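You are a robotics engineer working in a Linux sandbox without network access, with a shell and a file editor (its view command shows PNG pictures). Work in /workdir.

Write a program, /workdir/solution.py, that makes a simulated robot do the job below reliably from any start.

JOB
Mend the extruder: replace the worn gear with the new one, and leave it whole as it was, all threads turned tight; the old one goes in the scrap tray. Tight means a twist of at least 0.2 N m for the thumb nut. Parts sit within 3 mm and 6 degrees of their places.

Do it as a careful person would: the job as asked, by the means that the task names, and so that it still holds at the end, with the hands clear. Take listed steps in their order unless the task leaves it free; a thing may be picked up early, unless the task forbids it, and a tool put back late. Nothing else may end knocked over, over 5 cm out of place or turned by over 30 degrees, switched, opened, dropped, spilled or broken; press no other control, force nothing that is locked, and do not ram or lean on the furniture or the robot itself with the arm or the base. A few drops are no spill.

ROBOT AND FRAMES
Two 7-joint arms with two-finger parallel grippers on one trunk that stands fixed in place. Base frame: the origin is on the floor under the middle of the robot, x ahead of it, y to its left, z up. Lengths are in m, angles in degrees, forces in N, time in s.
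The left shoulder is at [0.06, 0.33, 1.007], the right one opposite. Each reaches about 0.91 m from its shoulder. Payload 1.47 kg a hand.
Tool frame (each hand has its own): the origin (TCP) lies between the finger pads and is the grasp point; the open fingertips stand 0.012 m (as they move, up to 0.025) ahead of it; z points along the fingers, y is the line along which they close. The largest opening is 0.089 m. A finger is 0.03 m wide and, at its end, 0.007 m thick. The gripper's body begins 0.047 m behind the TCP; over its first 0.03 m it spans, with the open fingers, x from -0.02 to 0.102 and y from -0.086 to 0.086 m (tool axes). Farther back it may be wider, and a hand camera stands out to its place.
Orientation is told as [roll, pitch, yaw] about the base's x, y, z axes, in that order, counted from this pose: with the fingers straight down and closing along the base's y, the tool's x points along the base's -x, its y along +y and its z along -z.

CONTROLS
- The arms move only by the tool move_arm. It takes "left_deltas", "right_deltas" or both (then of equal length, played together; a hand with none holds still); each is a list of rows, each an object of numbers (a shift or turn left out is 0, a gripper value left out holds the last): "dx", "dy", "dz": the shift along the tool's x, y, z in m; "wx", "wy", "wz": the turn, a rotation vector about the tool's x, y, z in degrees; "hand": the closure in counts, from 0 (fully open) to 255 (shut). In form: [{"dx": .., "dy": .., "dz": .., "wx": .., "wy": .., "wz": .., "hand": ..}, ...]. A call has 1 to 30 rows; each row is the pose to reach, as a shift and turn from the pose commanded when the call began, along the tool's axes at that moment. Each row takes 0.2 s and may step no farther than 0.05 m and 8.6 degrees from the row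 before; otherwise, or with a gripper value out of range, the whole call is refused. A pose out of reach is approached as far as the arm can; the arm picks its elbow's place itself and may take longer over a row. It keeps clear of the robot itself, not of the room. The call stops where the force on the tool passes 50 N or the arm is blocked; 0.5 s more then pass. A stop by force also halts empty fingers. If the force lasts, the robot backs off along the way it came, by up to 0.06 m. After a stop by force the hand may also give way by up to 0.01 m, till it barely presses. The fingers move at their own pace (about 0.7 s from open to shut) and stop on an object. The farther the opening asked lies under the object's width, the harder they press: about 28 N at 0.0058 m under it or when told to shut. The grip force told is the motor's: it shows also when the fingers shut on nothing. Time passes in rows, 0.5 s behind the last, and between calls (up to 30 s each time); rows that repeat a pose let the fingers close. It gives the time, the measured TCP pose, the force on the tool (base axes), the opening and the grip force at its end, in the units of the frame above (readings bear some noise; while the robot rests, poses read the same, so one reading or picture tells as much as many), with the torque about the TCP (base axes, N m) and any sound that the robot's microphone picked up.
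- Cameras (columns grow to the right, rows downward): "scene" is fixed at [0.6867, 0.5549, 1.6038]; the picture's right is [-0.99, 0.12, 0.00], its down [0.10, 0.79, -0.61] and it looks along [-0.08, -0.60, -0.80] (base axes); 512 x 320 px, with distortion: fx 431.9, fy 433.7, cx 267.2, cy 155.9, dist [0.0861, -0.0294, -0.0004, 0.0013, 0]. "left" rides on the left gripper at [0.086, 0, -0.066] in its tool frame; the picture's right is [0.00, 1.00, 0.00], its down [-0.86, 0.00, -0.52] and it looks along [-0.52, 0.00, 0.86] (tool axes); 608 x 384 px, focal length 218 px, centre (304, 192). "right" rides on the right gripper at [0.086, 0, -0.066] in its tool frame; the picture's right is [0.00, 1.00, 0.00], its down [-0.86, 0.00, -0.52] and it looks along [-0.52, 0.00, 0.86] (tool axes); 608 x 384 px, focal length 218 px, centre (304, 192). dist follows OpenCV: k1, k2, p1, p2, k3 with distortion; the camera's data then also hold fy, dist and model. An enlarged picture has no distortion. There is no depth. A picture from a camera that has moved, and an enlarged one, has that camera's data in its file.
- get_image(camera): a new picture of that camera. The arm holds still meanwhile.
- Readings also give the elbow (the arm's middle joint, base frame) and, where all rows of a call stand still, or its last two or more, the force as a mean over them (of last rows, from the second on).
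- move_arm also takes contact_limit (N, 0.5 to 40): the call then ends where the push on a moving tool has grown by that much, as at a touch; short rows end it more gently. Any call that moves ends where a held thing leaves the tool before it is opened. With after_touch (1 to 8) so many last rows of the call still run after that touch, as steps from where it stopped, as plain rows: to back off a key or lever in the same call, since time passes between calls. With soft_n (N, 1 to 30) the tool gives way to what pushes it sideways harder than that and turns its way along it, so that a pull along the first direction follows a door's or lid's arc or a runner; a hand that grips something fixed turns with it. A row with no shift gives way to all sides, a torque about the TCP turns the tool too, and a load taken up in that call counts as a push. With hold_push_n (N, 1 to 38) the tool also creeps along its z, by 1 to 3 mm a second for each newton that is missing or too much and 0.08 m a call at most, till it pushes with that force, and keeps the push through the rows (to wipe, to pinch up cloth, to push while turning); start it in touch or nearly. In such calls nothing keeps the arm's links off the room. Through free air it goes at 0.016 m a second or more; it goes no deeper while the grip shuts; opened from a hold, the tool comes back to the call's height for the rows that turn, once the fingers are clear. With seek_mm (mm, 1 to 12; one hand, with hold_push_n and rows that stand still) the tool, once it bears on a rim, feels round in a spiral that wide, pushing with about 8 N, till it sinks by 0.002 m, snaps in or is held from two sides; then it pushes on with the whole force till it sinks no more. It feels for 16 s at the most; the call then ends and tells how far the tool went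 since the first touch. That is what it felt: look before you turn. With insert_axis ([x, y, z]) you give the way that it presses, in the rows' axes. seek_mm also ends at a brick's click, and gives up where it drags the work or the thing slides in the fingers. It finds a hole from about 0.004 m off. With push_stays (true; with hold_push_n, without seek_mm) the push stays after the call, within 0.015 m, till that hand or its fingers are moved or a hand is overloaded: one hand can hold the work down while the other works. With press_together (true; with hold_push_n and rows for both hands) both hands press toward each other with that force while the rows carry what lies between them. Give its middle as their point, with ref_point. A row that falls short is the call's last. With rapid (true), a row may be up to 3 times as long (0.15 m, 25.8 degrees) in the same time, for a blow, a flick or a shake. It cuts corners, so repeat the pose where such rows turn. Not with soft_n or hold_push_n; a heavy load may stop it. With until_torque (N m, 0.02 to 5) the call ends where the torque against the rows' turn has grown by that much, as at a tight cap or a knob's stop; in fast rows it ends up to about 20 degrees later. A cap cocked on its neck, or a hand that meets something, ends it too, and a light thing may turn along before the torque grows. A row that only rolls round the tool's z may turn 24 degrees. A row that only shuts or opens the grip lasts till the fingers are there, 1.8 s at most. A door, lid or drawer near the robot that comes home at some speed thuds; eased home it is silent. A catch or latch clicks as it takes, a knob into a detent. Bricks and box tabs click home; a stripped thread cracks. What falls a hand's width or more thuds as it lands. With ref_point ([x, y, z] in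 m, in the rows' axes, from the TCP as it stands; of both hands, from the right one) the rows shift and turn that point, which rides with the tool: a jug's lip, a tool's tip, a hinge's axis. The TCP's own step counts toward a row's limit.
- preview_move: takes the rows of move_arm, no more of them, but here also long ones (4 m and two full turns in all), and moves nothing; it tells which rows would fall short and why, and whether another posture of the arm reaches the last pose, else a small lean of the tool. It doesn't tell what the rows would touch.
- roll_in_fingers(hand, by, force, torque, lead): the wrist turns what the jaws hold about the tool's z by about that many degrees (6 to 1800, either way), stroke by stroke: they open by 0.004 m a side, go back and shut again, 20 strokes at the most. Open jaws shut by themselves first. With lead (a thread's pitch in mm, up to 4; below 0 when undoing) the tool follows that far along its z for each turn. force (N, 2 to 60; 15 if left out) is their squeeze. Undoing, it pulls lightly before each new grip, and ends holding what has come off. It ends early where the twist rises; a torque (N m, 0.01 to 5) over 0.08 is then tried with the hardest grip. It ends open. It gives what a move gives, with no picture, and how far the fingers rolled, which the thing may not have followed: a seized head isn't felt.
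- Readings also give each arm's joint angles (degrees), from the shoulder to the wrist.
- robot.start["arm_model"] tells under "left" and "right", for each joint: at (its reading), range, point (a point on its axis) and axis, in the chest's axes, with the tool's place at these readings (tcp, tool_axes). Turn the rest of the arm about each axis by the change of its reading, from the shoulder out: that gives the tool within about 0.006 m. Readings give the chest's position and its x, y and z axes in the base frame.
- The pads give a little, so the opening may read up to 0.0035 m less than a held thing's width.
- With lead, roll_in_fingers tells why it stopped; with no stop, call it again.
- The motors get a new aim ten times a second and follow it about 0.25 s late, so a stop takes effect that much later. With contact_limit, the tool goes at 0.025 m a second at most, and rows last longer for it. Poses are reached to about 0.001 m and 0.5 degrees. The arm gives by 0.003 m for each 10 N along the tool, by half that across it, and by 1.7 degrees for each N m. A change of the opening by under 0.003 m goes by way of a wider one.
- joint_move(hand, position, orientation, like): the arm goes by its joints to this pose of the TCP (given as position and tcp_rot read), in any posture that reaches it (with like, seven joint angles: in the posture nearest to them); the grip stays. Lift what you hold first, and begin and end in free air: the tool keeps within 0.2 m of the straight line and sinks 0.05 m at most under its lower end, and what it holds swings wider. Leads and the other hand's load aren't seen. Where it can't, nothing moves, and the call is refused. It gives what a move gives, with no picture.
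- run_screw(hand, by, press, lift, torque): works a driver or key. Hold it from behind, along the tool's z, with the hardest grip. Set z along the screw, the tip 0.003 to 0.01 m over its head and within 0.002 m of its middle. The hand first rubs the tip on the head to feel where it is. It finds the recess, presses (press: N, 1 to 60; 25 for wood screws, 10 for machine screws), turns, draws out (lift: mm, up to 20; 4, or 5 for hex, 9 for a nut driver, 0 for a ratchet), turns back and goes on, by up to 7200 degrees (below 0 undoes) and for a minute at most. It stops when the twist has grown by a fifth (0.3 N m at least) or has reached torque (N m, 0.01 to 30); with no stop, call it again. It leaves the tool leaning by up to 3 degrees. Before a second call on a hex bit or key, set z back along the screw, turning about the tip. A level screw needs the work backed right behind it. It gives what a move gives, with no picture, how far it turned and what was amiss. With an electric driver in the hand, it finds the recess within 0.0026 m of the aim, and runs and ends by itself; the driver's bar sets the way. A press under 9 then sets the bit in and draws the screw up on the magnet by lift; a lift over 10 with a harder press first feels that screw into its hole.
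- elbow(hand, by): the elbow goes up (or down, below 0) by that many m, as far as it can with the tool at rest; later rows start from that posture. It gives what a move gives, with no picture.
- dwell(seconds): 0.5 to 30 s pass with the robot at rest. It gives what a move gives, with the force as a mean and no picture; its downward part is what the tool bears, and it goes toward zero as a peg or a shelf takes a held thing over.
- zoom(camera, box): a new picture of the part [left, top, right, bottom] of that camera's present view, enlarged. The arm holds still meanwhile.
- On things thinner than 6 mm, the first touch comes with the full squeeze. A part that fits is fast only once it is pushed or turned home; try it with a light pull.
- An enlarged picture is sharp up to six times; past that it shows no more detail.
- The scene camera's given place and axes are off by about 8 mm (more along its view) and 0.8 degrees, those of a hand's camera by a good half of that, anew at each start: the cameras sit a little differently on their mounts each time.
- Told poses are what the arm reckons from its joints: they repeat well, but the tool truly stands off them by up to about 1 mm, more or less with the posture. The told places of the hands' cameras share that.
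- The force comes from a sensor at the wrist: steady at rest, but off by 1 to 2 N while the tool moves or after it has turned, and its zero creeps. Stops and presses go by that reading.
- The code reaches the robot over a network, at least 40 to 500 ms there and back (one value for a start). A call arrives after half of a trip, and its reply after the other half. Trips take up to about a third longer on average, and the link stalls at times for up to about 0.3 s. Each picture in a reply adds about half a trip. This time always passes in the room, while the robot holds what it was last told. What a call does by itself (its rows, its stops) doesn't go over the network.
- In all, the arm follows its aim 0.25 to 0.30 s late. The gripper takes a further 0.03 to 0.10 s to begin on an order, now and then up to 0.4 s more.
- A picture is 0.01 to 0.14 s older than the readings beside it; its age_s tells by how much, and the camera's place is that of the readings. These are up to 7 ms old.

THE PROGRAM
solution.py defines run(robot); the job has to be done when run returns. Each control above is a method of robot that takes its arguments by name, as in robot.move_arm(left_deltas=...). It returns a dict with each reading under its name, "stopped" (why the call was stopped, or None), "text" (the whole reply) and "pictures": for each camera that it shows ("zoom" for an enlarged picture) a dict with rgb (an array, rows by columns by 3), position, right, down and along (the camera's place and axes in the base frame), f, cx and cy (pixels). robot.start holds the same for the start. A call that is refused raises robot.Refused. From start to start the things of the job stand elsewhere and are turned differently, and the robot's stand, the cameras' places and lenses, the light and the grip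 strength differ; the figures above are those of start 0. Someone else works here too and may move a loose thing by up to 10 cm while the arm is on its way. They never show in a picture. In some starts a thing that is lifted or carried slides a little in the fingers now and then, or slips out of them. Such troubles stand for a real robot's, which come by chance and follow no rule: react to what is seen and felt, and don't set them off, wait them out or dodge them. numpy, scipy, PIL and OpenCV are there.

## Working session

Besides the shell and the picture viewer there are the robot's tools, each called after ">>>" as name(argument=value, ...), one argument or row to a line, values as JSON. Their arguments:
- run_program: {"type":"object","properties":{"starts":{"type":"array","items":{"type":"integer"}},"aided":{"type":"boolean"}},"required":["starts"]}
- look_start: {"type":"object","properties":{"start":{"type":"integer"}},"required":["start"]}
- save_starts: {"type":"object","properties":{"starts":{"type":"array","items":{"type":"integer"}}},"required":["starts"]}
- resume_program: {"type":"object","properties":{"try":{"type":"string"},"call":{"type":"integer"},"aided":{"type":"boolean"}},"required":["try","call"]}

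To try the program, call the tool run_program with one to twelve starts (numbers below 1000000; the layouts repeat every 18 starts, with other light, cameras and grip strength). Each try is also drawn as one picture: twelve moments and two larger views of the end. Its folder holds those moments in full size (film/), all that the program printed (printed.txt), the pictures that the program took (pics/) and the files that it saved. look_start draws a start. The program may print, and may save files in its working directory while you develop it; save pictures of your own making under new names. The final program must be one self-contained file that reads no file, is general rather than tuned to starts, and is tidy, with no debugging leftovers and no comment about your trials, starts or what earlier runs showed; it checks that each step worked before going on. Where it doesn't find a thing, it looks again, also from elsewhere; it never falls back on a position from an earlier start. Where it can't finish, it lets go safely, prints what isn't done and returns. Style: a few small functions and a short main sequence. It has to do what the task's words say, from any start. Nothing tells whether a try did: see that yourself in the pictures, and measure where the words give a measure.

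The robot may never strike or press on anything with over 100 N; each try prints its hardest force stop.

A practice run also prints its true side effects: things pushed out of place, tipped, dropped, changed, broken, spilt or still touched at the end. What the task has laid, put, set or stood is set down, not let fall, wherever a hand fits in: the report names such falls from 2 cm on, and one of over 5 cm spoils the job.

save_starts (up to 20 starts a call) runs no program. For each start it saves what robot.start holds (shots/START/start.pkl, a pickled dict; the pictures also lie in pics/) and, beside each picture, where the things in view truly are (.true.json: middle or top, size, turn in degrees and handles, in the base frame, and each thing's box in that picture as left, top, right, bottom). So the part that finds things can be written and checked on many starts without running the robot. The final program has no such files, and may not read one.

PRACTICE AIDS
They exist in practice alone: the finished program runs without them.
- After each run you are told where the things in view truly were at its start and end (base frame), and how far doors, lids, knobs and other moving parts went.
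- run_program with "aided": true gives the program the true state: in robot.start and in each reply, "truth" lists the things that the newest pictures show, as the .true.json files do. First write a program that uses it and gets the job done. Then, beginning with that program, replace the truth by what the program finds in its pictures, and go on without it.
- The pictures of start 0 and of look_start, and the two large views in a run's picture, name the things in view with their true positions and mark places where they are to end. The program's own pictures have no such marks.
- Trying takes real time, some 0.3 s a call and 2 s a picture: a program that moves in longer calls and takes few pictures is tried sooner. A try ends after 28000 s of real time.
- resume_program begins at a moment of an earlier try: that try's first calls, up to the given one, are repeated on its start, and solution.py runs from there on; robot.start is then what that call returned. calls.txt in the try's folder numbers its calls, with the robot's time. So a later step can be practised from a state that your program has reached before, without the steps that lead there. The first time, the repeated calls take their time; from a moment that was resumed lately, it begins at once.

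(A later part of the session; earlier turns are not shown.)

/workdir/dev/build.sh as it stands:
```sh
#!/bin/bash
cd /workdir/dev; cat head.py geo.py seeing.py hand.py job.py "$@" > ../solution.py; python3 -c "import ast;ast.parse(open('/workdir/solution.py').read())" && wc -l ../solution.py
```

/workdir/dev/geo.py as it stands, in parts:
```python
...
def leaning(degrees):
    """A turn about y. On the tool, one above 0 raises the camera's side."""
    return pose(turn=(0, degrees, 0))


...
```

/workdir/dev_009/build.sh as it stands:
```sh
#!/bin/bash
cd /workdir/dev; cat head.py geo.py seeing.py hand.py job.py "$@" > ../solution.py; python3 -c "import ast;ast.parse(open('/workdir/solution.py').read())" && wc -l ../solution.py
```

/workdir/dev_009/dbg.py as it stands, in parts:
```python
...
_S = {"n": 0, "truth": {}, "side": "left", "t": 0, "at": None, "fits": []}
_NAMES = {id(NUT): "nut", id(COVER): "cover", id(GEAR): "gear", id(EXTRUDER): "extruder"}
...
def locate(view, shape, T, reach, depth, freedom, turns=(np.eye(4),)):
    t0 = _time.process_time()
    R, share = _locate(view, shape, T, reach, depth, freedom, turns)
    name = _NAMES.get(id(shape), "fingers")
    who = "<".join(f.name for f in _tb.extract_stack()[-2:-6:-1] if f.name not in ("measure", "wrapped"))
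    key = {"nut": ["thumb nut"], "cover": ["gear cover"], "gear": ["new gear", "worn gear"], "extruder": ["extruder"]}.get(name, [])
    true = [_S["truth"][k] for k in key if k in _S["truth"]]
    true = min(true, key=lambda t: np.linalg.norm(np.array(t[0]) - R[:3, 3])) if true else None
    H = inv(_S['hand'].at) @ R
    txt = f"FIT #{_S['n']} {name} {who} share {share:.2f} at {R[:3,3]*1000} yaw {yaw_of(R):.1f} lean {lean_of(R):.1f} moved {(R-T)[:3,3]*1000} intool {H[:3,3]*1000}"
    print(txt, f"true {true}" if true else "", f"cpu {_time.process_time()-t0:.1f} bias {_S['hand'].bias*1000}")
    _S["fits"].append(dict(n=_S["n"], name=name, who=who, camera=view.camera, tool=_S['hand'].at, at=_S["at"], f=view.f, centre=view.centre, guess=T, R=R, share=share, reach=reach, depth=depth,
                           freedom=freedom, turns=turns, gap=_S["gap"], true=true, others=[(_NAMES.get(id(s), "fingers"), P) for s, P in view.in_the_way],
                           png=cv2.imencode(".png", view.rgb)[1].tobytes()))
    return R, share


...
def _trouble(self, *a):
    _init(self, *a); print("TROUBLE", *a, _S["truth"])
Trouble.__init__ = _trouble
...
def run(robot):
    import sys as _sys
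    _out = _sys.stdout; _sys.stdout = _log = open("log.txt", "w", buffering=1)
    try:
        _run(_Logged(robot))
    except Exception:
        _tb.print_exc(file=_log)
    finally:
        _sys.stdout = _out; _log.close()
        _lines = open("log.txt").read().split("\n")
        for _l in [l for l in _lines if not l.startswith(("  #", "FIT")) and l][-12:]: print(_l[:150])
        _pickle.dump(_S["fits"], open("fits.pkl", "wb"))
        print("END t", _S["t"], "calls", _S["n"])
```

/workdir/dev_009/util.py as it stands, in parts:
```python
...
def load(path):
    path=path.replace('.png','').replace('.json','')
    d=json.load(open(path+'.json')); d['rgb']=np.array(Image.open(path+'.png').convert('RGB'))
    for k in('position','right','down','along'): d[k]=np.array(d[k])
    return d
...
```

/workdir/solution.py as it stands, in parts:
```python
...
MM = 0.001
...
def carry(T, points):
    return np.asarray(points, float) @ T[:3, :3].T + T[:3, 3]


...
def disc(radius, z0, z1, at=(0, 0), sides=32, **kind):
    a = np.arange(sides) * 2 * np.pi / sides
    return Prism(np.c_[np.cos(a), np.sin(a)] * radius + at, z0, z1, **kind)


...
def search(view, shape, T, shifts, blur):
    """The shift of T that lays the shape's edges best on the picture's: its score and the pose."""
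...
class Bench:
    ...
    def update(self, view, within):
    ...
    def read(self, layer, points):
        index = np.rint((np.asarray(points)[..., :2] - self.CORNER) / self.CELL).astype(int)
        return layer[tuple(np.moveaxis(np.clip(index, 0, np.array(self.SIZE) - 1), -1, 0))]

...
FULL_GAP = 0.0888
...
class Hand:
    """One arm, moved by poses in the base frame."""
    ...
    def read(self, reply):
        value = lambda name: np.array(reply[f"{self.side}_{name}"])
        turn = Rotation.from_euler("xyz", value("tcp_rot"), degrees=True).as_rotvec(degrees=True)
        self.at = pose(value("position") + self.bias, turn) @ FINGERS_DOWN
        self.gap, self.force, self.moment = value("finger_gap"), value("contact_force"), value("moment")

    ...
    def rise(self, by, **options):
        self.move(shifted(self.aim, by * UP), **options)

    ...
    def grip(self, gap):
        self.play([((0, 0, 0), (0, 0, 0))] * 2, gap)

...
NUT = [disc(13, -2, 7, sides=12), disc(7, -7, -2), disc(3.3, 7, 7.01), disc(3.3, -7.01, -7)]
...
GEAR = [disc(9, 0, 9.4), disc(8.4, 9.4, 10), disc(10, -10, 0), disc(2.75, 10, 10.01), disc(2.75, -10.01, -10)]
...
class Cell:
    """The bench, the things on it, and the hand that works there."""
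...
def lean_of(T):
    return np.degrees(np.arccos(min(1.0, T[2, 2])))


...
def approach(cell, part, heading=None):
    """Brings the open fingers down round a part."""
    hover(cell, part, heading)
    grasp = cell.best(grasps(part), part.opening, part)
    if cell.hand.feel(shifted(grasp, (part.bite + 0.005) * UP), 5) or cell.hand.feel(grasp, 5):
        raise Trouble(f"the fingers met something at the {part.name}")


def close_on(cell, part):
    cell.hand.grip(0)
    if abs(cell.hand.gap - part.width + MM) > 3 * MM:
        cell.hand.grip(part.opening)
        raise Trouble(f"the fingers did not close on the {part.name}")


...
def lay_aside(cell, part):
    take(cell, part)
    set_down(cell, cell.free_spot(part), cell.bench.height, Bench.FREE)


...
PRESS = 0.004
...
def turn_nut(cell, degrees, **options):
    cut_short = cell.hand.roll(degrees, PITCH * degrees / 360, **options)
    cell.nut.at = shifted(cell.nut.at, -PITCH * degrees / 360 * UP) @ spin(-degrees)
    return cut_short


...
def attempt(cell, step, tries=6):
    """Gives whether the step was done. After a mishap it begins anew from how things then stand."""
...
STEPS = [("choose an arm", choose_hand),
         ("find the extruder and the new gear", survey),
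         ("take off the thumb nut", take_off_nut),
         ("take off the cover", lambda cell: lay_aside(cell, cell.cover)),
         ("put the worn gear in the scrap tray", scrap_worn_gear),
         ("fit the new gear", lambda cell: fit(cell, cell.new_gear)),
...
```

```bash
cd /workdir/dev
python3 - <<'E'
s=open('dbg.py').read()
s=s.replace('''print("TROUBLE", *a, _S["truth"])''','''print("TROUBLE", str(a[0])[:90], " ".join(f"{k[:5]}{v}".replace(" ", "") for k, v in _S["truth"].items() if k in ("thumb nut", "gear cover", "new gear", "worn gear", "extruder")))''')
s=s.replace('''if f.name not in ("measure", "wrapped"))''','''if f.name not in ("measure", "wrapped", "recognise"))''')
s=s.replace('''    _S["fits"].append(dict(''','''    if not _S["fits"] or _S["fits"][-1]["n"] != _S["n"] or _S["fits"][-1]["share"] < share: _S["fits"].append(dict(''')
s=s.replace('''if not l.startswith(("  #", "FIT")) and l][-12:]: print(_l[:150])''','''if not l.startswith(("  #", "FIT", "TROUBLE")) and l][-14:]: print(_l[:110])''')
open('dbg.py','w').write(s)
E
cat > x2.py <<'E'


# ================================================================ test harness (development only)
import os as _os, re as _re, random as _random
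_m = _re.search(r"start(\d+)", _os.getcwd())
_START = int(_m[1]) if _m else int(_time.time() * 1000) % 1000
_rng = _random.Random(_START)
_NUT_F = [disc(13, -7, 2, sides=12), disc(7, 2, 7), disc(3.3, 7, 7.01), disc(3.3, -7.01, -7)]
_GEAR_F = [disc(9, -9.4, 0), disc(8.4, -10, -9.4), disc(10, 0, 10), disc(2.75, 10, 10.01), disc(2.75, -10.01, -10)]
_NAMES.update({id(_NUT_F): "nut", id(_GEAR_F): "gear"})


def _swap(part, shape, holds):
    part.shape, part.holds = shape, np.array(holds) * MM
    part.corners = np.concatenate([p.starts for p in shape])


def _flip_test(cell):
    for part, F, hf, N, hn in ((cell.nut, _NUT_F, (-2.5, -2.5), NUT, (2.5, 2.5)), (cell.new_gear, _GEAR_F, (-5, 5), GEAR, (5, -5))):
        print("TEST flipping", part.name)
        _swap(part, F, hf); part.at = part.at @ leaning(180)
        attempt(cell, lambda c: lay_aside(c, part), 4)
        _swap(part, N, hn); part.at = None
        print("TEST righting", part.name, _S["truth"].get(part.name))
        attempt(cell, lambda c: lay_aside(c, part), 4)
        print("TEST righted", part.name, _S["truth"].get(part.name))


def _tight_test(cell):
    approach(cell, cell.nut, heading=315); close_on(cell, cell.nut); cell.hand.rise(-PRESS)
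    out = []
    for k in range(30):
        turn_nut(cell, 1.5); out.append(f"{cell.hand.moment[2]:.2f}/{_S['truth']['thumb nut'][1]:.0f}")
        if cell.hand.moment[2] > 0.42: break
    print("TEST twist", " ".join(out[-11:]))
    cell.hand.grip(cell.nut.opening); cell.hand.rise(0.035)


_D = {"cell": None, "due": None, "done": {}, "lateral": False}
_lift = lift
def lift(cell, part):
    _D["cell"], _D["due"] = cell, None
    if _MODE == "drop" and _D["done"].get(part.name, 0) < 1 and _rng.random() < (0.55 if part in (cell.nut, cell.cover) else 0.9):
        _D["lateral"] = _rng.random() < 0.65
        _D["due"] = _S["t"] + _rng.uniform(0, 12)
    return _lift(cell, part)


_play = Hand.play
def _dropping_play(self, steps, gap=None, **options):
    cell = _D["cell"]
    if cell and cell.held and _D["due"] is not None and gap is None and len(steps) > 2:
        sideways = np.linalg.norm((self.aim[:3, :3] @ steps[-1][0])[:2]) > 0.05
        if sideways if _D["lateral"] else _S["t"] + 0.2 * len(steps) + 1 > _D["due"]:
            _D["due"] = None; _D["done"][cell.held.name] = 1
            k = _rng.randrange(len(steps))
            rows = [dict(zip(("dx", "dy", "dz", "wx", "wy", "wz"), map(float, np.r_[step]))) for step in steps]
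            rows[k]["hand"] = int(255 * (1 - (cell.held.width + 0.012) / FULL_GAP))
            print("TEST drop", cell.held.name, "near", carry(self.aim, steps[k][0]) * 1000)
            self.read(self.robot.move_arm(**{f"{self.side}_deltas": rows})); self.aim = self.at
            if self.at[2, 3] < 0.87: _play(self, [(self.at[2, :3] * 0.03, (0, 0, 0))])
            self.grip(0)
            return "the held thing left the tool"
    return _play(self, steps, gap, **options)
Hand.play = _dropping_play

_note = Cell.note
def _logged_note(self, part, at):
    if part.at is None: print("TEST found", part.name, at[:3, 3] * 1000, f"tilt {lean_of(at):.0f}", _S["truth"].get({"cover": "gear cover"}.get(part.name, part.name)))
    _note(self, part, at)
Cell.note = _logged_note

_MODE = "flip" if _START % 1000 in (0, 5, 10, 12) else "drop"
print("start", _START, _MODE)
if _MODE == "flip":
    STEPS.insert(3, ("flip test", _flip_test)); STEPS.append(("twist test", _tight_test))
E
./build.sh dbg.py x2.py; python3 -m pyflakes ../solution.py 2>&1 | head; cd ..; grep -n "" runs/009_start4/printed.txt | head -3
```

```text
1378 ../solution.py
python3.13: No module named pyflakes
1:Mishap: the hand met something on its way down.
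2:TROUBLE the thumb nut has slipped out of the fingers {'new gear': ([0.587, 0.177, 0.75], -71.0, 0), 'gear cover': ([0.607, 0.058, 0.826], -135.0, 0), 
3:Mishap: the thumb nut has slipped out of the fingers.
```

```bash
cd /workdir/dev; python3 - <<'E'
import pickle
P={s:[float(v) for v in pickle.load(open(f'/workdir/shots/{s}/start.pkl','rb'))['left_position']] for s in range(18)}
print(P)
s=open('x2.py').read()
s=s.replace('''import os as _os, re as _re, random as _random
_m = _re.search(r"start(\\d+)", _os.getcwd())
_START = int(_m[1]) if _m else int(_time.time() * 1000) % 1000
_rng = _random.Random(_START)
''','''import random as _random
_rng, _MODE = _random.Random(), "drop"
''')
i=s.index('_MODE = "flip" if')
s=s[:i]+f'''_FLIPS = {[P[k] for k in (0,5,10,12)]}
_run2 = run
def run(robot):
    global _MODE
    _rng.seed(int(robot.start["pictures"]["scene"]["rgb"].sum()) + _SEED)
    if any(np.allclose(robot.start["left_position"], p, atol=0.0006) for p in _FLIPS):
        _MODE = "flip"
        STEPS.insert(3, ("flip test", _flip_test)); STEPS.append(("twist test", _tight_test))
    _run2(robot)
_SEED = 0
'''
open('x2.py','w').write(s)
E
./build.sh dbg.py x2.py
```

```text
{0: [0.3956, 0.2398, 1.1087], 1: [0.4077, 0.2183, 1.0848], 2: [0.4129, 0.2091, 1.02], 3: [0.4103, 0.2148, 1.0993], 4: [0.4498, 0.3026, 1.0457], 5: [0.3817, 0.0882, 1.0918], 6: [0.4356, 0.1556, 1.0056], 7: [0.3469, 0.1823, 1.1043], 8: [0.4311, 0.1687, 1.0064], 9: [0.4447, 0.1272, 1.0297], 10: [0.3405, 0.1949, 1.1089], 11: [0.4081, 0.2184, 1.0597], 12: [0.4284, 0.1764, 1.0041], 13: [0.3745, 0.1143, 1.088], 14: [0.3855, 0.0675, 1.0726], 15: [0.3587, 0.1568, 1.0858], 16: [0.4219, 0.1904, 1.0307], 17: [0.4531, 0.2502, 0.9995]}
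1382 ../solution.py
```

>>> run_program(
  starts=[0,5,10,12,1,2,4,9,13,14,16,17],
  aided=true,
)

```text
start 0: the program ran to its end; ended at 468 s after 254 calls; force stops 0; side effects: none; picture: runs/010_start0/film.png
truly, at the start (base frame, m): new gear middle [0.71, 0.143, 0.75], turned 166.0 degrees; gear cover middle [0.677, 0.058, 0.826], turned -135.0 degrees; thumb nut middle [0.706, 0.063, 0.837], turned -135.0 degrees; worn gear middle [0.677, 0.058, 0.81], turned -135.0 degrees; scrap tray top [0.603, -0.059, 0.744], turned -135.0 degrees; scrap tray middle [0.603, -0.059, 0.749], turned -135.0 degrees
truly, at the end (base frame, m): new gear middle [0.71, 0.143, 0.75], turned 166.0 degrees; gear cover middle [0.678, 0.057, 0.826], turned -135.0 degrees; thumb nut middle [0.507, 0.039, 0.747], turned 77.0 degrees; worn gear middle [0.678, 0.058, 0.81], turned -135.0 degrees; scrap tray top [0.603, -0.059, 0.744], turned -135.0 degrees; extruder middle [0.678, 0.058, 0.788], turned -135.0 degrees; scrap tray middle [0.603, -0.059, 0.749], turned -135.0 degrees; spares tray middle [0.753, 0.179, 0.745], turned -135.0 degrees; extruder leaflet middle [0.909, -0.097, 0.873], turned -137.0 degrees; folded blue t-shirt middle [0.858, 0.345, 0.771], turned -134.0 degrees
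Mishap: the hand did not get there (out of reach).
Mishap: the hand did not get there (out of reach).
TEST righted new gear ([0.71, 0.143, 0.75], 166.0, 0)
Mishap: the hand did not get there (out of reach).
Mishap: the hand did not get there (out of reach).
Mishap: the hand did not get there (out of reach).
Mishap: the hand did not get there (out of reach).
Mishap: the hand did not get there (out of reach).
Mishap: the hand did not get there (out of reach).
Mishap: the hand did not get there (out of reach).
Mishap: the hand did not get there (out of reach).
Mishap: the hand did not get there (out of reach).
Mishap: the hand did not get there (out of reach).
Not done: take off the cover, put the worn gear in the scrap tray, fit the new gear, fit the cover, screw the 
END t 468.0 calls 254

start 5: the program ran to its end; ended at 1840 s after 816 calls; force stops 0; side effects: none; picture: runs/010_start5/film.png
truly, at the start (base frame, m): new gear middle [0.671, 0.066, 0.754], turned 93.0 degrees; gear cover middle [0.642, -0.048, 0.826], turned -135.0 degrees; thumb nut middle [0.671, -0.043, 0.837], turned -135.0 degrees; worn gear middle [0.642, -0.048, 0.81], turned -135.0 degrees; scrap tray top [0.568, -0.165, 0.744], turned -135.0 degrees; scrap tray middle [0.568, -0.165, 0.749], turned -135.0 degrees; extruder middle [0.642, -0.048, 0.788], turned -135.0 degrees
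truly, at the end (base frame, m): new gear middle [0.642, -0.048, 0.81], turned 58.0 degrees; gear cover middle [0.643, -0.048, 0.826], turned -135.0 degrees; thumb nut middle [0.528, -0.022, 0.747], turned -55.0 degrees; worn gear middle [0.57, -0.165, 0.754], turned -142.0 degrees; scrap tray top [0.568, -0.165, 0.744], turned -135.0 degrees; extruder middle [0.642, -0.048, 0.788], turned -135.0 degrees; scrap tray middle [0.568, -0.165, 0.749], turned -135.0 degrees; spares tray middle [0.702, 0.074, 0.745], turned -116.0 degrees; extruder leaflet middle [0.864, -0.164, 0.873], turned -129.0 degrees
Mishap: the thumb nut did not meet the stud.
Mishap: the thumb nut did not meet the stud.
Mishap: the thumb nut did not meet the stud.
Mishap: the thumb nut did not meet the stud.
Mishap: the thumb nut did not meet the stud.
Mishap: the thread did not take the thumb nut.
Mishap: the thumb nut did not meet the stud.
Mishap: the thumb nut did not meet the stud.
Mishap: the hand did not get there (out of reach).
Mishap: a move was cut short (out of reach).
Mishap: a move was cut short (out of reach).
Mishap: a move was cut short (out of reach).
Mishap: a move was cut short (out of reach).
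Not done: screw the thumb nut on tight, twist test.
END t 1839.8 calls 816

start 10: the program ran to its end; ended at 348 s after 204 calls; force stops 0; side effects: none; picture: runs/010_start10/film.png
truly, at the start (base frame, m): new gear middle [0.532, 0.074, 0.75], turned -103.0 degrees; gear cover middle [0.438, 0.07, 0.826], turned -90.0 degrees; thumb nut middle [0.455, 0.094, 0.837], turned -90.0 degrees; worn gear middle [0.438, 0.07, 0.81], turned -90.0 degrees; scrap tray top [0.468, -0.065, 0.744], turned -90.0 degrees; scrap tray middle [0.468, -0.065, 0.749], turned -90.0 degrees; extruder middle [0.438, 0.07, 0.788], turned -90.0 degrees; spares tray middle [0.468, 0.205, 0.745], turned -90.0 degrees; extruder leaflet middle [0.727, 0.096, 0.873], turned -86.0 degrees; folded blue t-shirt middle [0.362, 0.4, 0.771], turned -89.0 degrees; folded blue t-shirt middle [0.371, 0.405, 0.75], turned -91.0 degrees
truly, at the end (base frame, m): new gear middle [0.532, 0.074, 0.75], turned -103.0 degrees; gear cover middle [0.438, 0.07, 0.826], turned -90.0 degrees; thumb nut middle [0.309, -0.012, 0.752], turned 36.0 degrees; worn gear middle [0.438, 0.07, 0.81], turned -90.0 degrees; scrap tray top [0.468, -0.065, 0.744], turned -90.0 degrees; extruder middle [0.438, 0.071, 0.788], turned -90.0 degrees; spares tray middle [0.468, 0.205, 0.745], turned -90.0 degrees; scrap tray middle [0.468, -0.065, 0.749], turned -90.0 degrees; extruder leaflet middle [0.727, 0.096, 0.873], turned -86.0 degrees; folded blue t-shirt middle [0.362, 0.4, 0.771], turned -89.0 degrees; folded blue t-shirt middle [0.371, 0.405, 0.75], turned -91.0 degrees
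Mishap: the hand did not get there (out of reach).
Mishap: the hand did not get there (out of reach).
TEST righted new gear ([0.532, 0.074, 0.75], -103.0, 0)
Mishap: the hand did not get there (out of reach).
Mishap: the hand did not get there (out of reach).
Mishap: the hand did not get there (out of reach).
Mishap: the hand did not get there (out of reach).
Mishap: the hand did not get there (out of reach).
Mishap: the hand did not get there (out of reach).
Mishap: the hand did not get there (out of reach).
Mishap: the hand did not get there (out of reach).
Mishap: the hand did not get there (out of reach).
Mishap: the hand did not get there (out of reach).
Not done: take off the cover, put the worn gear in the scrap tray, fit the new gear, fit the cover, screw the 
END t 347.6 calls 204

start 12: the program ran to its end; ended at 1014 s after 574 calls; force stops 0; side effects: none; picture: runs/010_start12/film.png
truly, at the start (base frame, m): new gear middle [0.427, 0.138, 0.754], turned 90.0 degrees; gear cover middle [0.488, 0.02, 0.826], turned -90.0 degrees; thumb nut middle [0.505, 0.044, 0.837], turned -90.0 degrees; worn gear middle [0.488, 0.02, 0.81], turned -90.0 degrees; scrap tray top [0.518, -0.115, 0.744], turned -90.0 degrees; spares tray middle [0.452, 0.156, 0.745], turned -81.0 degrees; folded blue t-shirt middle [0.412, 0.35, 0.771], turned -89.0 degrees; extruder middle [0.488, 0.02, 0.788], turned -90.0 degrees; folded blue t-shirt middle [0.421, 0.355, 0.75], turned -91.0 degrees; extruder leaflet middle [0.743, 0.077, 0.873], turned -103.0 degrees; scrap tray middle [0.518, -0.115, 0.749], turned -90.0 degrees
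truly, at the end (base frame, m): new gear middle [0.489, 0.021, 0.81], turned 54.0 degrees; gear cover middle [0.489, 0.021, 0.826], turned -90.0 degrees; thumb nut middle [0.506, 0.045, 0.837], turned 148.0 degrees; worn gear middle [0.517, -0.114, 0.754], turned -107.0 degrees; scrap tray top [0.518, -0.115, 0.744], turned -90.0 degrees; extruder middle [0.489, 0.021, 0.788], turned -90.0 degrees; spares tray middle [0.445, 0.157, 0.745], turned -83.0 degrees; extruder leaflet middle [0.743, 0.077, 0.873], turned -103.0 degrees; scrap tray middle [0.518, -0.115, 0.749], turned -90.0 degrees; folded blue t-shirt middle [0.412, 0.35, 0.771], turned -89.0 degrees; folded blue t-shirt middle [0.421, 0.355, 0.75], turned -91.0 degrees
TEST righted thumb nut ([0.371, 0.011, 0.747], -140.0, 0)
TEST flipping new gear
Mishap: the fingers met something at the new gear.
Mishap: the new gear is not where it should be.
TEST found new gear [357.8 103.  750.1] tilt 85 ([0.358, 0.103, 0.75], 149.0, 95)
Mishap: the new gear is not where it should be.
TEST found new gear [357.9 102.7 749.9] tilt 85 ([0.358, 0.103, 0.75], 149.0, 95)
Mishap: the new gear is not where it should be.
TEST righting new gear ([0.358, 0.103, 0.75], 149.0, 95)
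TEST found new gear [357.9 103.4 751.3] tilt 95 ([0.358, 0.103, 0.75], 149.0, 95)
Mishap: the new gear won't stand upright.
TEST righted new gear ([0.355, 0.103, 0.75], 70.0, 0)
TEST twist -0.04/156 0.11/156 0.18/156 0.27/156 0.29/155 0.34/154 0.33/152 0.40/151 0.34/150 0.36/149 0.43/148
The extruder is mended.
END t 1014.3 calls 574

start 1: the program ran to its end; ended at 388 s after 180 calls; force stops 0; side effects: none; picture: runs/010_start1/film.png
truly, at the start (base frame, m): new gear middle [0.721, 0.015, 0.75], turned 121.0 degrees; gear cover middle [0.571, 0.023, 0.826], turned -135.0 degrees; thumb nut middle [0.6, 0.028, 0.837], turned -135.0 degrees; worn gear middle [0.571, 0.023, 0.81], turned -135.0 degrees; scrap tray top [0.497, -0.094, 0.744], turned -135.0 degrees; scrap tray middle [0.497, -0.094, 0.749], turned -135.0 degrees; extruder middle [0.571, 0.023, 0.788], turned -135.0 degrees
truly, at the end (base frame, m): new gear middle [0.721, 0.015, 0.75], turned 121.0 degrees; gear cover middle [0.572, 0.022, 0.826], turned -135.0 degrees; thumb nut middle [0.455, 0.145, 0.747], turned -153.0 degrees; worn gear middle [0.572, 0.023, 0.81], turned -135.0 degrees; scrap tray top [0.497, -0.094, 0.744], turned -135.0 degrees; extruder middle [0.571, 0.023, 0.788], turned -135.0 degrees; spares tray middle [0.689, 0.096, 0.745], turned -135.0 degrees; scrap tray middle [0.497, -0.094, 0.749], turned -135.0 degrees; folded blue t-shirt middle [0.756, 0.315, 0.771], turned -131.0 degrees; folded blue t-shirt middle [0.765, 0.309, 0.75], turned -135.0 degrees; extruder leaflet middle [0.813, -0.103, 0.873], turned -141.0 degrees
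TEST found new gear [721.2  14.3 749.9] tilt 1 ([0.721, 0.015, 0.75], 121.0, 0)
TEST drop thumb nut near [555.6 123.9 889. ]
Mishap: the thumb nut has slipped out of the fingers.
TEST found thumb nut [706.7 193.1 746.8] tilt 180 ([0.706, 0.194, 0.747], 179.0, 180)
Mishap: the fingers met something at the thumb nut.
Mishap: the fingers met something at the thumb nut.
Mishap: the fingers met something at the thumb nut.
Mishap: the fingers met something at the thumb nut.
Mishap: the fingers met something at the thumb nut.
Mishap: the fingers met something at the thumb nut.
Mishap: the fingers met something at the thumb nut.
Mishap: the thumb nut did not come to stand.
Mishap: the thumb nut has slipped out of the fingers.
Not done: take off the thumb nut, take off the cover, put the worn gear in the scrap tray, fit the new gear, f
END t 387.4 calls 180

start 2: the program ran to its end; ended at 721 s after 360 calls; force stops 0; side effects: none; picture: runs/010_start2/film.png
truly, at the start (base frame, m): new gear middle [0.709, -0.049, 0.75], turned -84.0 degrees; gear cover middle [0.607, 0.058, 0.826], turned -135.0 degrees; thumb nut middle [0.636, 0.063, 0.837], turned -135.0 degrees; worn gear middle [0.607, 0.058, 0.81], turned -135.0 degrees; scrap tray top [0.532, -0.059, 0.744], turned -135.0 degrees; scrap tray middle [0.532, -0.059, 0.749], turned -135.0 degrees; extruder middle [0.607, 0.058, 0.788], turned -135.0 degrees; spares tray middle [0.723, 0.132, 0.745], turned -135.0 degrees; extruder leaflet middle [0.82, -0.147, 0.873], turned -136.0 degrees
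truly, at the end (base frame, m): new gear middle [0.579, 0.166, 0.75], turned 91.0 degrees; gear cover middle [0.464, 0.082, 0.744], turned -136.0 degrees; thumb nut middle [0.54, 0.158, 0.747], turned -132.0 degrees; worn gear middle [0.532, -0.058, 0.754], turned 161.0 degrees; scrap tray top [0.532, -0.059, 0.744], turned -135.0 degrees; extruder middle [0.607, 0.058, 0.788], turned -135.0 degrees; spares tray middle [0.723, 0.132, 0.745], turned -135.0 degrees; scrap tray middle [0.532, -0.059, 0.749], turned -135.0 degrees; folded blue t-shirt middle [0.787, 0.345, 0.771], turned -134.0 degrees; extruder leaflet middle [0.82, -0.147, 0.873], turned -136.0 degrees; folded blue t-shirt middle [0.796, 0.342, 0.75], turned -136.0 degrees
Mishap: the new gear has slipped out of the fingers.
TEST found new gear [703.  -73.6 746.9] tilt 180 ([0.703, -0.075, 0.75], 105.0, 180)
Mishap: the new gear won't stand upright.
Mishap: the new gear is not where it should be.
TEST found new gear [610.6 199.3 747.4] tilt 94 ([0.611, 0.199, 0.75], 92.0, 95)
Mishap: the new gear is not where it should be.
TEST found new gear [578.8 167.5 746.5] tilt 94 ([0.579, 0.166, 0.75], 91.0, 95)
Mishap: the new gear is not where it should be.
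Mishap: the hand did not get there (out of reach).
Mishap: the hand did not get there (out of reach).
Mishap: the hand did not get there (out of reach).
Mishap: the hand did not get there (out of reach).
Mishap: the hand did not get there (out of reach).
Not done: fit the new gear, fit the cover, screw the thumb nut on tight.
END t 720.9 calls 360

start 4: the program ran to its end; ended at 665 s after 339 calls; force stops 0; side effects: ex gear worn was dropped, not set down; picture: runs/010_start4/film.png
truly, at the start (base frame, m): new gear middle [0.587, 0.177, 0.75], turned -71.0 degrees; gear cover middle [0.607, 0.058, 0.826], turned -135.0 degrees; thumb nut middle [0.636, 0.063, 0.837], turned -135.0 degrees; worn gear middle [0.607, 0.058, 0.81], turned -135.0 degrees; scrap tray top [0.532, -0.059, 0.744], turned -135.0 degrees; scrap tray middle [0.532, -0.059, 0.749], turned -135.0 degrees; extruder middle [0.607, 0.058, 0.788], turned -135.0 degrees; extruder leaflet middle [0.795, -0.082, 0.873], turned -128.0 degrees; folded blue t-shirt middle [0.787, 0.345, 0.771], turned -134.0 degrees; spares tray middle [0.723, 0.132, 0.745], turned -135.0 degrees
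truly, at the end (base frame, m): new gear middle [0.587, 0.177, 0.75], turned -71.0 degrees; gear cover middle [0.499, 0.156, 0.744], turned -126.0 degrees; thumb nut middle [0.487, 0.06, 0.747], turned -146.0 degrees; worn gear middle [0.556, -0.007, 0.75], turned 108.0 degrees; scrap tray top [0.527, -0.065, 0.744], turned -134.0 degrees; extruder middle [0.607, 0.058, 0.788], turned -135.0 degrees; scrap tray middle [0.527, -0.065, 0.749], turned -134.0 degrees; extruder leaflet middle [0.795, -0.082, 0.873], turned -128.0 degrees; spares tray middle [0.723, 0.132, 0.745], turned -135.0 degrees
Mishap: the worn gear is not where it should be.
TEST found worn gear [559.   -7.  754.5] tilt 94 ([0.556, -0.007, 0.75], 108.0, 95)
Mishap: the worn gear is not where it should be.
TEST found worn gear [557.2  -7.7 750. ] tilt 94 ([0.556, -0.007, 0.75], 108.0, 95)
Mishap: the worn gear is not where it should be.
Mishap: the hand did not get there (out of reach).
Mishap: the hand did not get there (out of reach).
TEST found worn gear [557.6  -6.9 750.6] tilt 94 ([0.556, -0.007, 0.75], 108.0, 95)
Mishap: the worn gear is not where it should be.
TEST found worn gear [557.1  -7.6 749.8] tilt 94 ([0.556, -0.007, 0.75], 108.0, 95)
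Mishap: the worn gear is not where it should be.
TEST found worn gear [558.2  -6.6 750.3] tilt 95 ([0.556, -0.007, 0.75], 108.0, 95)
Mishap: the worn gear is not where it should be.
Not done: put the worn gear in the scrap tray, fit the new gear, fit the cover, screw the thumb nut on tight.
END t 664.9 calls 339

start 9: the program ran to its end; ended at 662 s after 345 calls; force stops 0; side effects: ex gear worn was dropped, not set down; picture: runs/010_start9/film.png
truly, at the start (base frame, m): new gear middle [0.392, 0.019, 0.75], turned -80.0 degrees; gear cover middle [0.536, -0.013, 0.826], turned -135.0 degrees; thumb nut middle [0.565, -0.008, 0.837], turned -135.0 degrees; worn gear middle [0.536, -0.013, 0.81], turned -135.0 degrees; scrap tray top [0.462, -0.129, 0.744], turned -135.0 degrees; scrap tray middle [0.462, -0.129, 0.749], turned -135.0 degrees; extruder middle [0.536, -0.013, 0.788], turned -135.0 degrees; spares tray middle [0.653, 0.061, 0.745], turned -135.0 degrees; extruder leaflet middle [0.742, -0.148, 0.873], turned -141.0 degrees; folded blue t-shirt middle [0.716, 0.274, 0.771], turned -134.0 degrees; folded blue t-shirt middle [0.726, 0.271, 0.75], turned -136.0 degrees
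truly, at the end (base frame, m): new gear middle [0.392, 0.019, 0.75], turned -80.0 degrees; gear cover middle [0.528, 0.132, 0.744], turned -120.0 degrees; thumb nut middle [0.443, 0.065, 0.747], turned -99.0 degrees; worn gear middle [0.526, -0.058, 0.764], turned -120.0 degrees; scrap tray top [0.462, -0.13, 0.744], turned -135.0 degrees; extruder middle [0.536, -0.013, 0.788], turned -135.0 degrees; scrap tray middle [0.462, -0.13, 0.749], turned -135.0 degrees; extruder leaflet middle [0.742, -0.148, 0.873], turned -141.0 degrees; spares tray middle [0.653, 0.061, 0.745], turned -135.0 degrees; folded blue t-shirt middle [0.716, 0.274, 0.771], turned -134.0 degrees; folded blue t-shirt middle [0.726, 0.271, 0.75], turned -136.0 degrees
TEST drop worn gear near [484.1 -94.9 890. ]
Mishap: the worn gear has slipped out of the fingers.
TEST found worn gear [539.   29.1 780.2] tilt 90 ([0.526, -0.058, 0.764], -120.0, 0)
Mishap: the worn gear is not where it should be.
TEST found worn gear [526.9 -58.1 764.7] tilt 0 ([0.526, -0.058, 0.764], -120.0, 0)
Mishap: the hand did not get there (stopped in row 17 (right hand): the force on the tool changed by as much a
Mishap: the fingers met something at the worn gear.
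Mishap: the fingers met something at the worn gear.
Mishap: the fingers met something at the worn gear.
Mishap: the fingers met something at the worn gear.
Mishap: the hand did not get there (stopped in row 14 (right hand): the force on the tool changed by as much a
Mishap: the hand did not get there (stopped in row 14 (right hand): the force on the tool changed by as much a
Mishap: the hand did not get there (stopped in row 14 (right hand): the force on the tool changed by as much a
Not done: put the worn gear in the scrap tray, fit the new gear, fit the cover, screw the thumb nut on tight.
END t 661.7 calls 345

start 13: the program ran to its end; ended at 528 s after 260 calls; force stops 0; side effects: none; picture: runs/010_start13/film.png
truly, at the start (base frame, m): new gear middle [0.581, 0.157, 0.754], turned 149.0 degrees; gear cover middle [0.536, -0.013, 0.826], turned -135.0 degrees; thumb nut middle [0.565, -0.008, 0.837], turned -135.0 degrees; worn gear middle [0.536, -0.013, 0.81], turned -135.0 degrees; scrap tray top [0.462, -0.129, 0.744], turned -135.0 degrees; scrap tray middle [0.462, -0.129, 0.749], turned -135.0 degrees; extruder middle [0.536, -0.013, 0.788], turned -135.0 degrees; spares tray middle [0.603, 0.13, 0.745], turned -139.0 degrees
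truly, at the end (base frame, m): new gear middle [0.538, -0.015, 0.81], turned 146.0 degrees; gear cover middle [0.456, 0.026, 0.744], turned -130.0 degrees; thumb nut middle [0.464, 0.083, 0.747], turned -144.0 degrees; worn gear middle [0.46, -0.13, 0.754], turned 176.0 degrees; scrap tray top [0.462, -0.129, 0.744], turned -135.0 degrees; extruder middle [0.538, -0.015, 0.788], turned -133.0 degrees; scrap tray middle [0.462, -0.129, 0.749], turned -135.0 degrees; spares tray middle [0.603, 0.13, 0.745], turned -139.0 degrees; extruder leaflet middle [0.745, -0.154, 0.873], turned -146.0 degrees; folded blue t-shirt middle [0.716, 0.274, 0.771], turned -134.0 degrees; folded blue t-shirt middle [0.725, 0.271, 0.75], turned -136.0 degrees
TEST found worn gear [534.9 -12.2 810.1] tilt 0 ([0.536, -0.012, 0.81], -154.0, 0)
TEST drop cover near [465.7   4.1 888.5]
Mishap: the cover has slipped out of the fingers.
TEST found cover [454.1  26.6 742.3] tilt 1 ([0.456, 0.026, 0.744], -130.0, 0)
Mishap: the fingers met something at the cover.
Mishap: the fingers met something at the cover.
Mishap: the fingers met something at the cover.
Mishap: the fingers met something at the cover.
Mishap: the fingers met something at the cover.
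Mishap: the fingers met something at the cover.
Mishap: the fingers met something at the cover.
Mishap: the fingers met something at the cover.
Mishap: the fingers met something at the cover.
Not done: fit the cover, screw the thumb nut on tight.
END t 527.7 calls 260

start 14: the program ran to its end; ended at 517 s after 257 calls; force stops 0; side effects: ex gear worn was dropped, not set down; picture: runs/010_start14/film.png
truly, at the start (base frame, m): new gear middle [0.732, -0.023, 0.75], turned -3.0 degrees; gear cover middle [0.536, -0.084, 0.826], turned -135.0 degrees; thumb nut middle [0.565, -0.079, 0.837], turned -135.0 degrees; worn gear middle [0.536, -0.084, 0.81], turned -135.0 degrees; scrap tray top [0.462, -0.2, 0.744], turned -135.0 degrees; scrap tray middle [0.462, -0.2, 0.749], turned -135.0 degrees; extruder middle [0.536, -0.084, 0.788], turned -135.0 degrees; spares tray middle [0.653, -0.009, 0.745], turned -135.0 degrees
truly, at the end (base frame, m): new gear middle [0.732, -0.023, 0.75], turned -3.0 degrees; gear cover middle [0.52, 0.061, 0.744], turned -124.0 degrees; thumb nut middle [0.445, -0.007, 0.747], turned -118.0 degrees; worn gear middle [0.472, -0.138, 0.75], turned -123.0 degrees; scrap tray top [0.46, -0.202, 0.744], turned -134.0 degrees; extruder middle [0.536, -0.083, 0.788], turned -135.0 degrees; scrap tray middle [0.46, -0.202, 0.749], turned -134.0 degrees; spares tray middle [0.653, -0.009, 0.745], turned -135.0 degrees; extruder leaflet middle [0.774, -0.17, 0.873], turned -137.0 degrees
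TEST found cover [523.5  26.3 744.2] tilt 0 ([0.524, 0.027, 0.744], -125.0, 0)
TEST drop worn gear near [ 526.3 -100.8  890.4]
Mishap: the worn gear has slipped out of the fingers.
TEST found worn gear [ 469.8 -140.1  752. ] tilt 0 ([0.471, -0.139, 0.75], -124.0, 0)
Mishap: the fingers met something at the worn gear.
Mishap: the fingers met something at the worn gear.
Mishap: the fingers met something at the worn gear.
Mishap: the fingers met something at the worn gear.
Mishap: the fingers met something at the worn gear.
Mishap: the fingers met something at the worn gear.
Mishap: the fingers met something at the worn gear.
Mishap: the fingers met something at the worn gear.
Mishap: the fingers met something at the worn gear.
Not done: put the worn gear in the scrap tray, fit the new gear, fit the cover, screw the thumb nut on tight.
END t 516.8 calls 257

start 16: the program ran to its end; ended at 566 s after 319 calls; force stops 0; side effects: none; picture: runs/010_start16/film.png
truly, at the start (base frame, m): new gear middle [0.666, 0.021, 0.754], turned -130.0 degrees; gear cover middle [0.536, -0.013, 0.826], turned -135.0 degrees; thumb nut middle [0.565, -0.008, 0.837], turned -135.0 degrees; worn gear middle [0.536, -0.013, 0.81], turned -135.0 degrees; scrap tray top [0.462, -0.129, 0.744], turned -135.0 degrees; scrap tray middle [0.462, -0.129, 0.749], turned -135.0 degrees; extruder middle [0.536, -0.013, 0.788], turned -135.0 degrees; extruder leaflet middle [0.754, -0.168, 0.873], turned -130.0 degrees; spares tray middle [0.65, 0.061, 0.745], turned -145.0 degrees; folded blue t-shirt middle [0.716, 0.274, 0.771], turned -134.0 degrees; folded blue t-shirt middle [0.726, 0.271, 0.75], turned -136.0 degrees
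truly, at the end (base frame, m): new gear middle [0.536, -0.012, 0.81], turned 48.0 degrees; gear cover middle [0.536, -0.012, 0.826], turned -134.0 degrees; thumb nut middle [0.51, -0.018, 0.837], turned 22.0 degrees; worn gear middle [0.46, -0.129, 0.754], turned -172.0 degrees; scrap tray top [0.462, -0.13, 0.744], turned -135.0 degrees; extruder middle [0.536, -0.012, 0.788], turned -134.0 degrees; spares tray middle [0.65, 0.06, 0.745], turned -145.0 degrees; scrap tray middle [0.462, -0.13, 0.749], turned -135.0 degrees; extruder leaflet middle [0.754, -0.168, 0.873], turned -130.0 degrees; folded blue t-shirt middle [0.716, 0.274, 0.771], turned -134.0 degrees; folded blue t-shirt middle [0.726, 0.271, 0.75], turned -136.0 degrees
Mishap: the new gear did not come away.
TEST drop thumb nut near [527.9 -10.9 889.3]
Mishap: the thumb nut has slipped out of the fingers.
TEST found thumb nut [541.2  20.6 781.9] tilt 97 ([0.526, -0.016, 0.837], 26.0, 0)
Mishap: the hand did not get there (stopped in row 10 (left hand): the force on the tool changed by as much as
Mishap: the hand did not get there (stopped in row 10 (left hand): the force on the tool changed by as much as
Mishap: the hand did not get there (stopped in row 10 (left hand): the force on the tool changed by as much as
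Mishap: the hand did not get there (stopped in row 10 (left hand): the force on the tool changed by as much as
Mishap: the hand did not get there (stopped in row 10 (left hand): the force on the tool changed by as much as
Mishap: the hand did not get there (stopped in row 10 (left hand): the force on the tool changed by as much as
Mishap: the hand did not get there (stopped in row 10 (left hand): the force on the tool changed by as much as
Mishap: the hand did not get there (stopped in row 10 (left hand): the force on the tool changed by as much as
Mishap: the hand did not get there (stopped in row 10 (left hand): the force on the tool changed by as much as
Not done: screw the thumb nut on tight.
END t 566.4 calls 319

start 17: the program ran to its end; ended at 359 s after 172 calls; force stops 0; side effects: none; picture: runs/010_start17/film.png
truly, at the start (base frame, m): new gear middle [0.617, 0.16, 0.75], turned -20.0 degrees; gear cover middle [0.571, 0.023, 0.826], turned -135.0 degrees; thumb nut middle [0.6, 0.027, 0.837], turned -135.0 degrees; worn gear middle [0.571, 0.023, 0.81], turned -135.0 degrees; scrap tray top [0.497, -0.094, 0.744], turned -135.0 degrees; extruder middle [0.571, 0.023, 0.788], turned -135.0 degrees; scrap tray middle [0.497, -0.094, 0.749], turned -135.0 degrees; spares tray middle [0.688, 0.097, 0.745], turned -135.0 degrees; folded blue t-shirt middle [0.752, 0.309, 0.771], turned -134.0 degrees; folded blue t-shirt middle [0.761, 0.306, 0.75], turned -136.0 degrees; extruder leaflet middle [0.764, -0.145, 0.873], turned -119.0 degrees
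truly, at the end (base frame, m): new gear middle [0.617, 0.16, 0.75], turned -20.0 degrees; gear cover middle [0.571, 0.023, 0.826], turned -136.0 degrees; thumb nut middle [0.58, 0.057, 0.766], turned 102.0 degrees; worn gear middle [0.572, 0.023, 0.81], turned -135.0 degrees; scrap tray top [0.497, -0.094, 0.744], turned -135.0 degrees; extruder middle [0.572, 0.023, 0.788], turned -135.0 degrees; scrap tray middle [0.497, -0.094, 0.749], turned -135.0 degrees; spares tray middle [0.688, 0.097, 0.745], turned -135.0 degrees; extruder leaflet middle [0.764, -0.145, 0.873], turned -119.0 degrees; folded blue t-shirt middle [0.752, 0.309, 0.771], turned -134.0 degrees
TEST found new gear [616.4 160.  749.3] tilt 0 ([0.617, 0.16, 0.75], -20.0, 0)
TEST drop thumb nut near [489.1  37.1 889. ]
Mishap: the thumb nut has slipped out of the fingers.
TEST found thumb nut [550.5   6.2 770.5] tilt 93 ([0.58, 0.057, 0.766], 102.0, 90)
Mishap: the hand did not get there (stopped in row 11 (left hand): the force on the tool changed by as much as
Mishap: the hand did not get there (stopped in row 10 (left hand): the force on the tool changed by as much as
Mishap: the hand did not get there (stopped in row 10 (left hand): the force on the tool changed by as much as
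Mishap: the hand did not get there (stopped in row 10 (left hand): the force on the tool changed by as much as
Mishap: the hand did not get there (stopped in row 10 (left hand): the force on the tool changed by as much as
Mishap: the hand did not get there (stopped in row 10 (left hand): the force on the tool changed by as much as
Mishap: the hand did not get there (stopped in row 10 (left hand): the force on the tool changed by as much as
Mishap: the hand did not get there (stopped in row 10 (left hand): the force on the tool changed by as much as
Mishap: the hand did not get there (stopped in row 10 (left hand): the force on the tool changed by as much as
Not done: take off the thumb nut, take off the cover, put the worn gear in the scrap tray, fit the new gear, f
END t 359.1 calls 172
```

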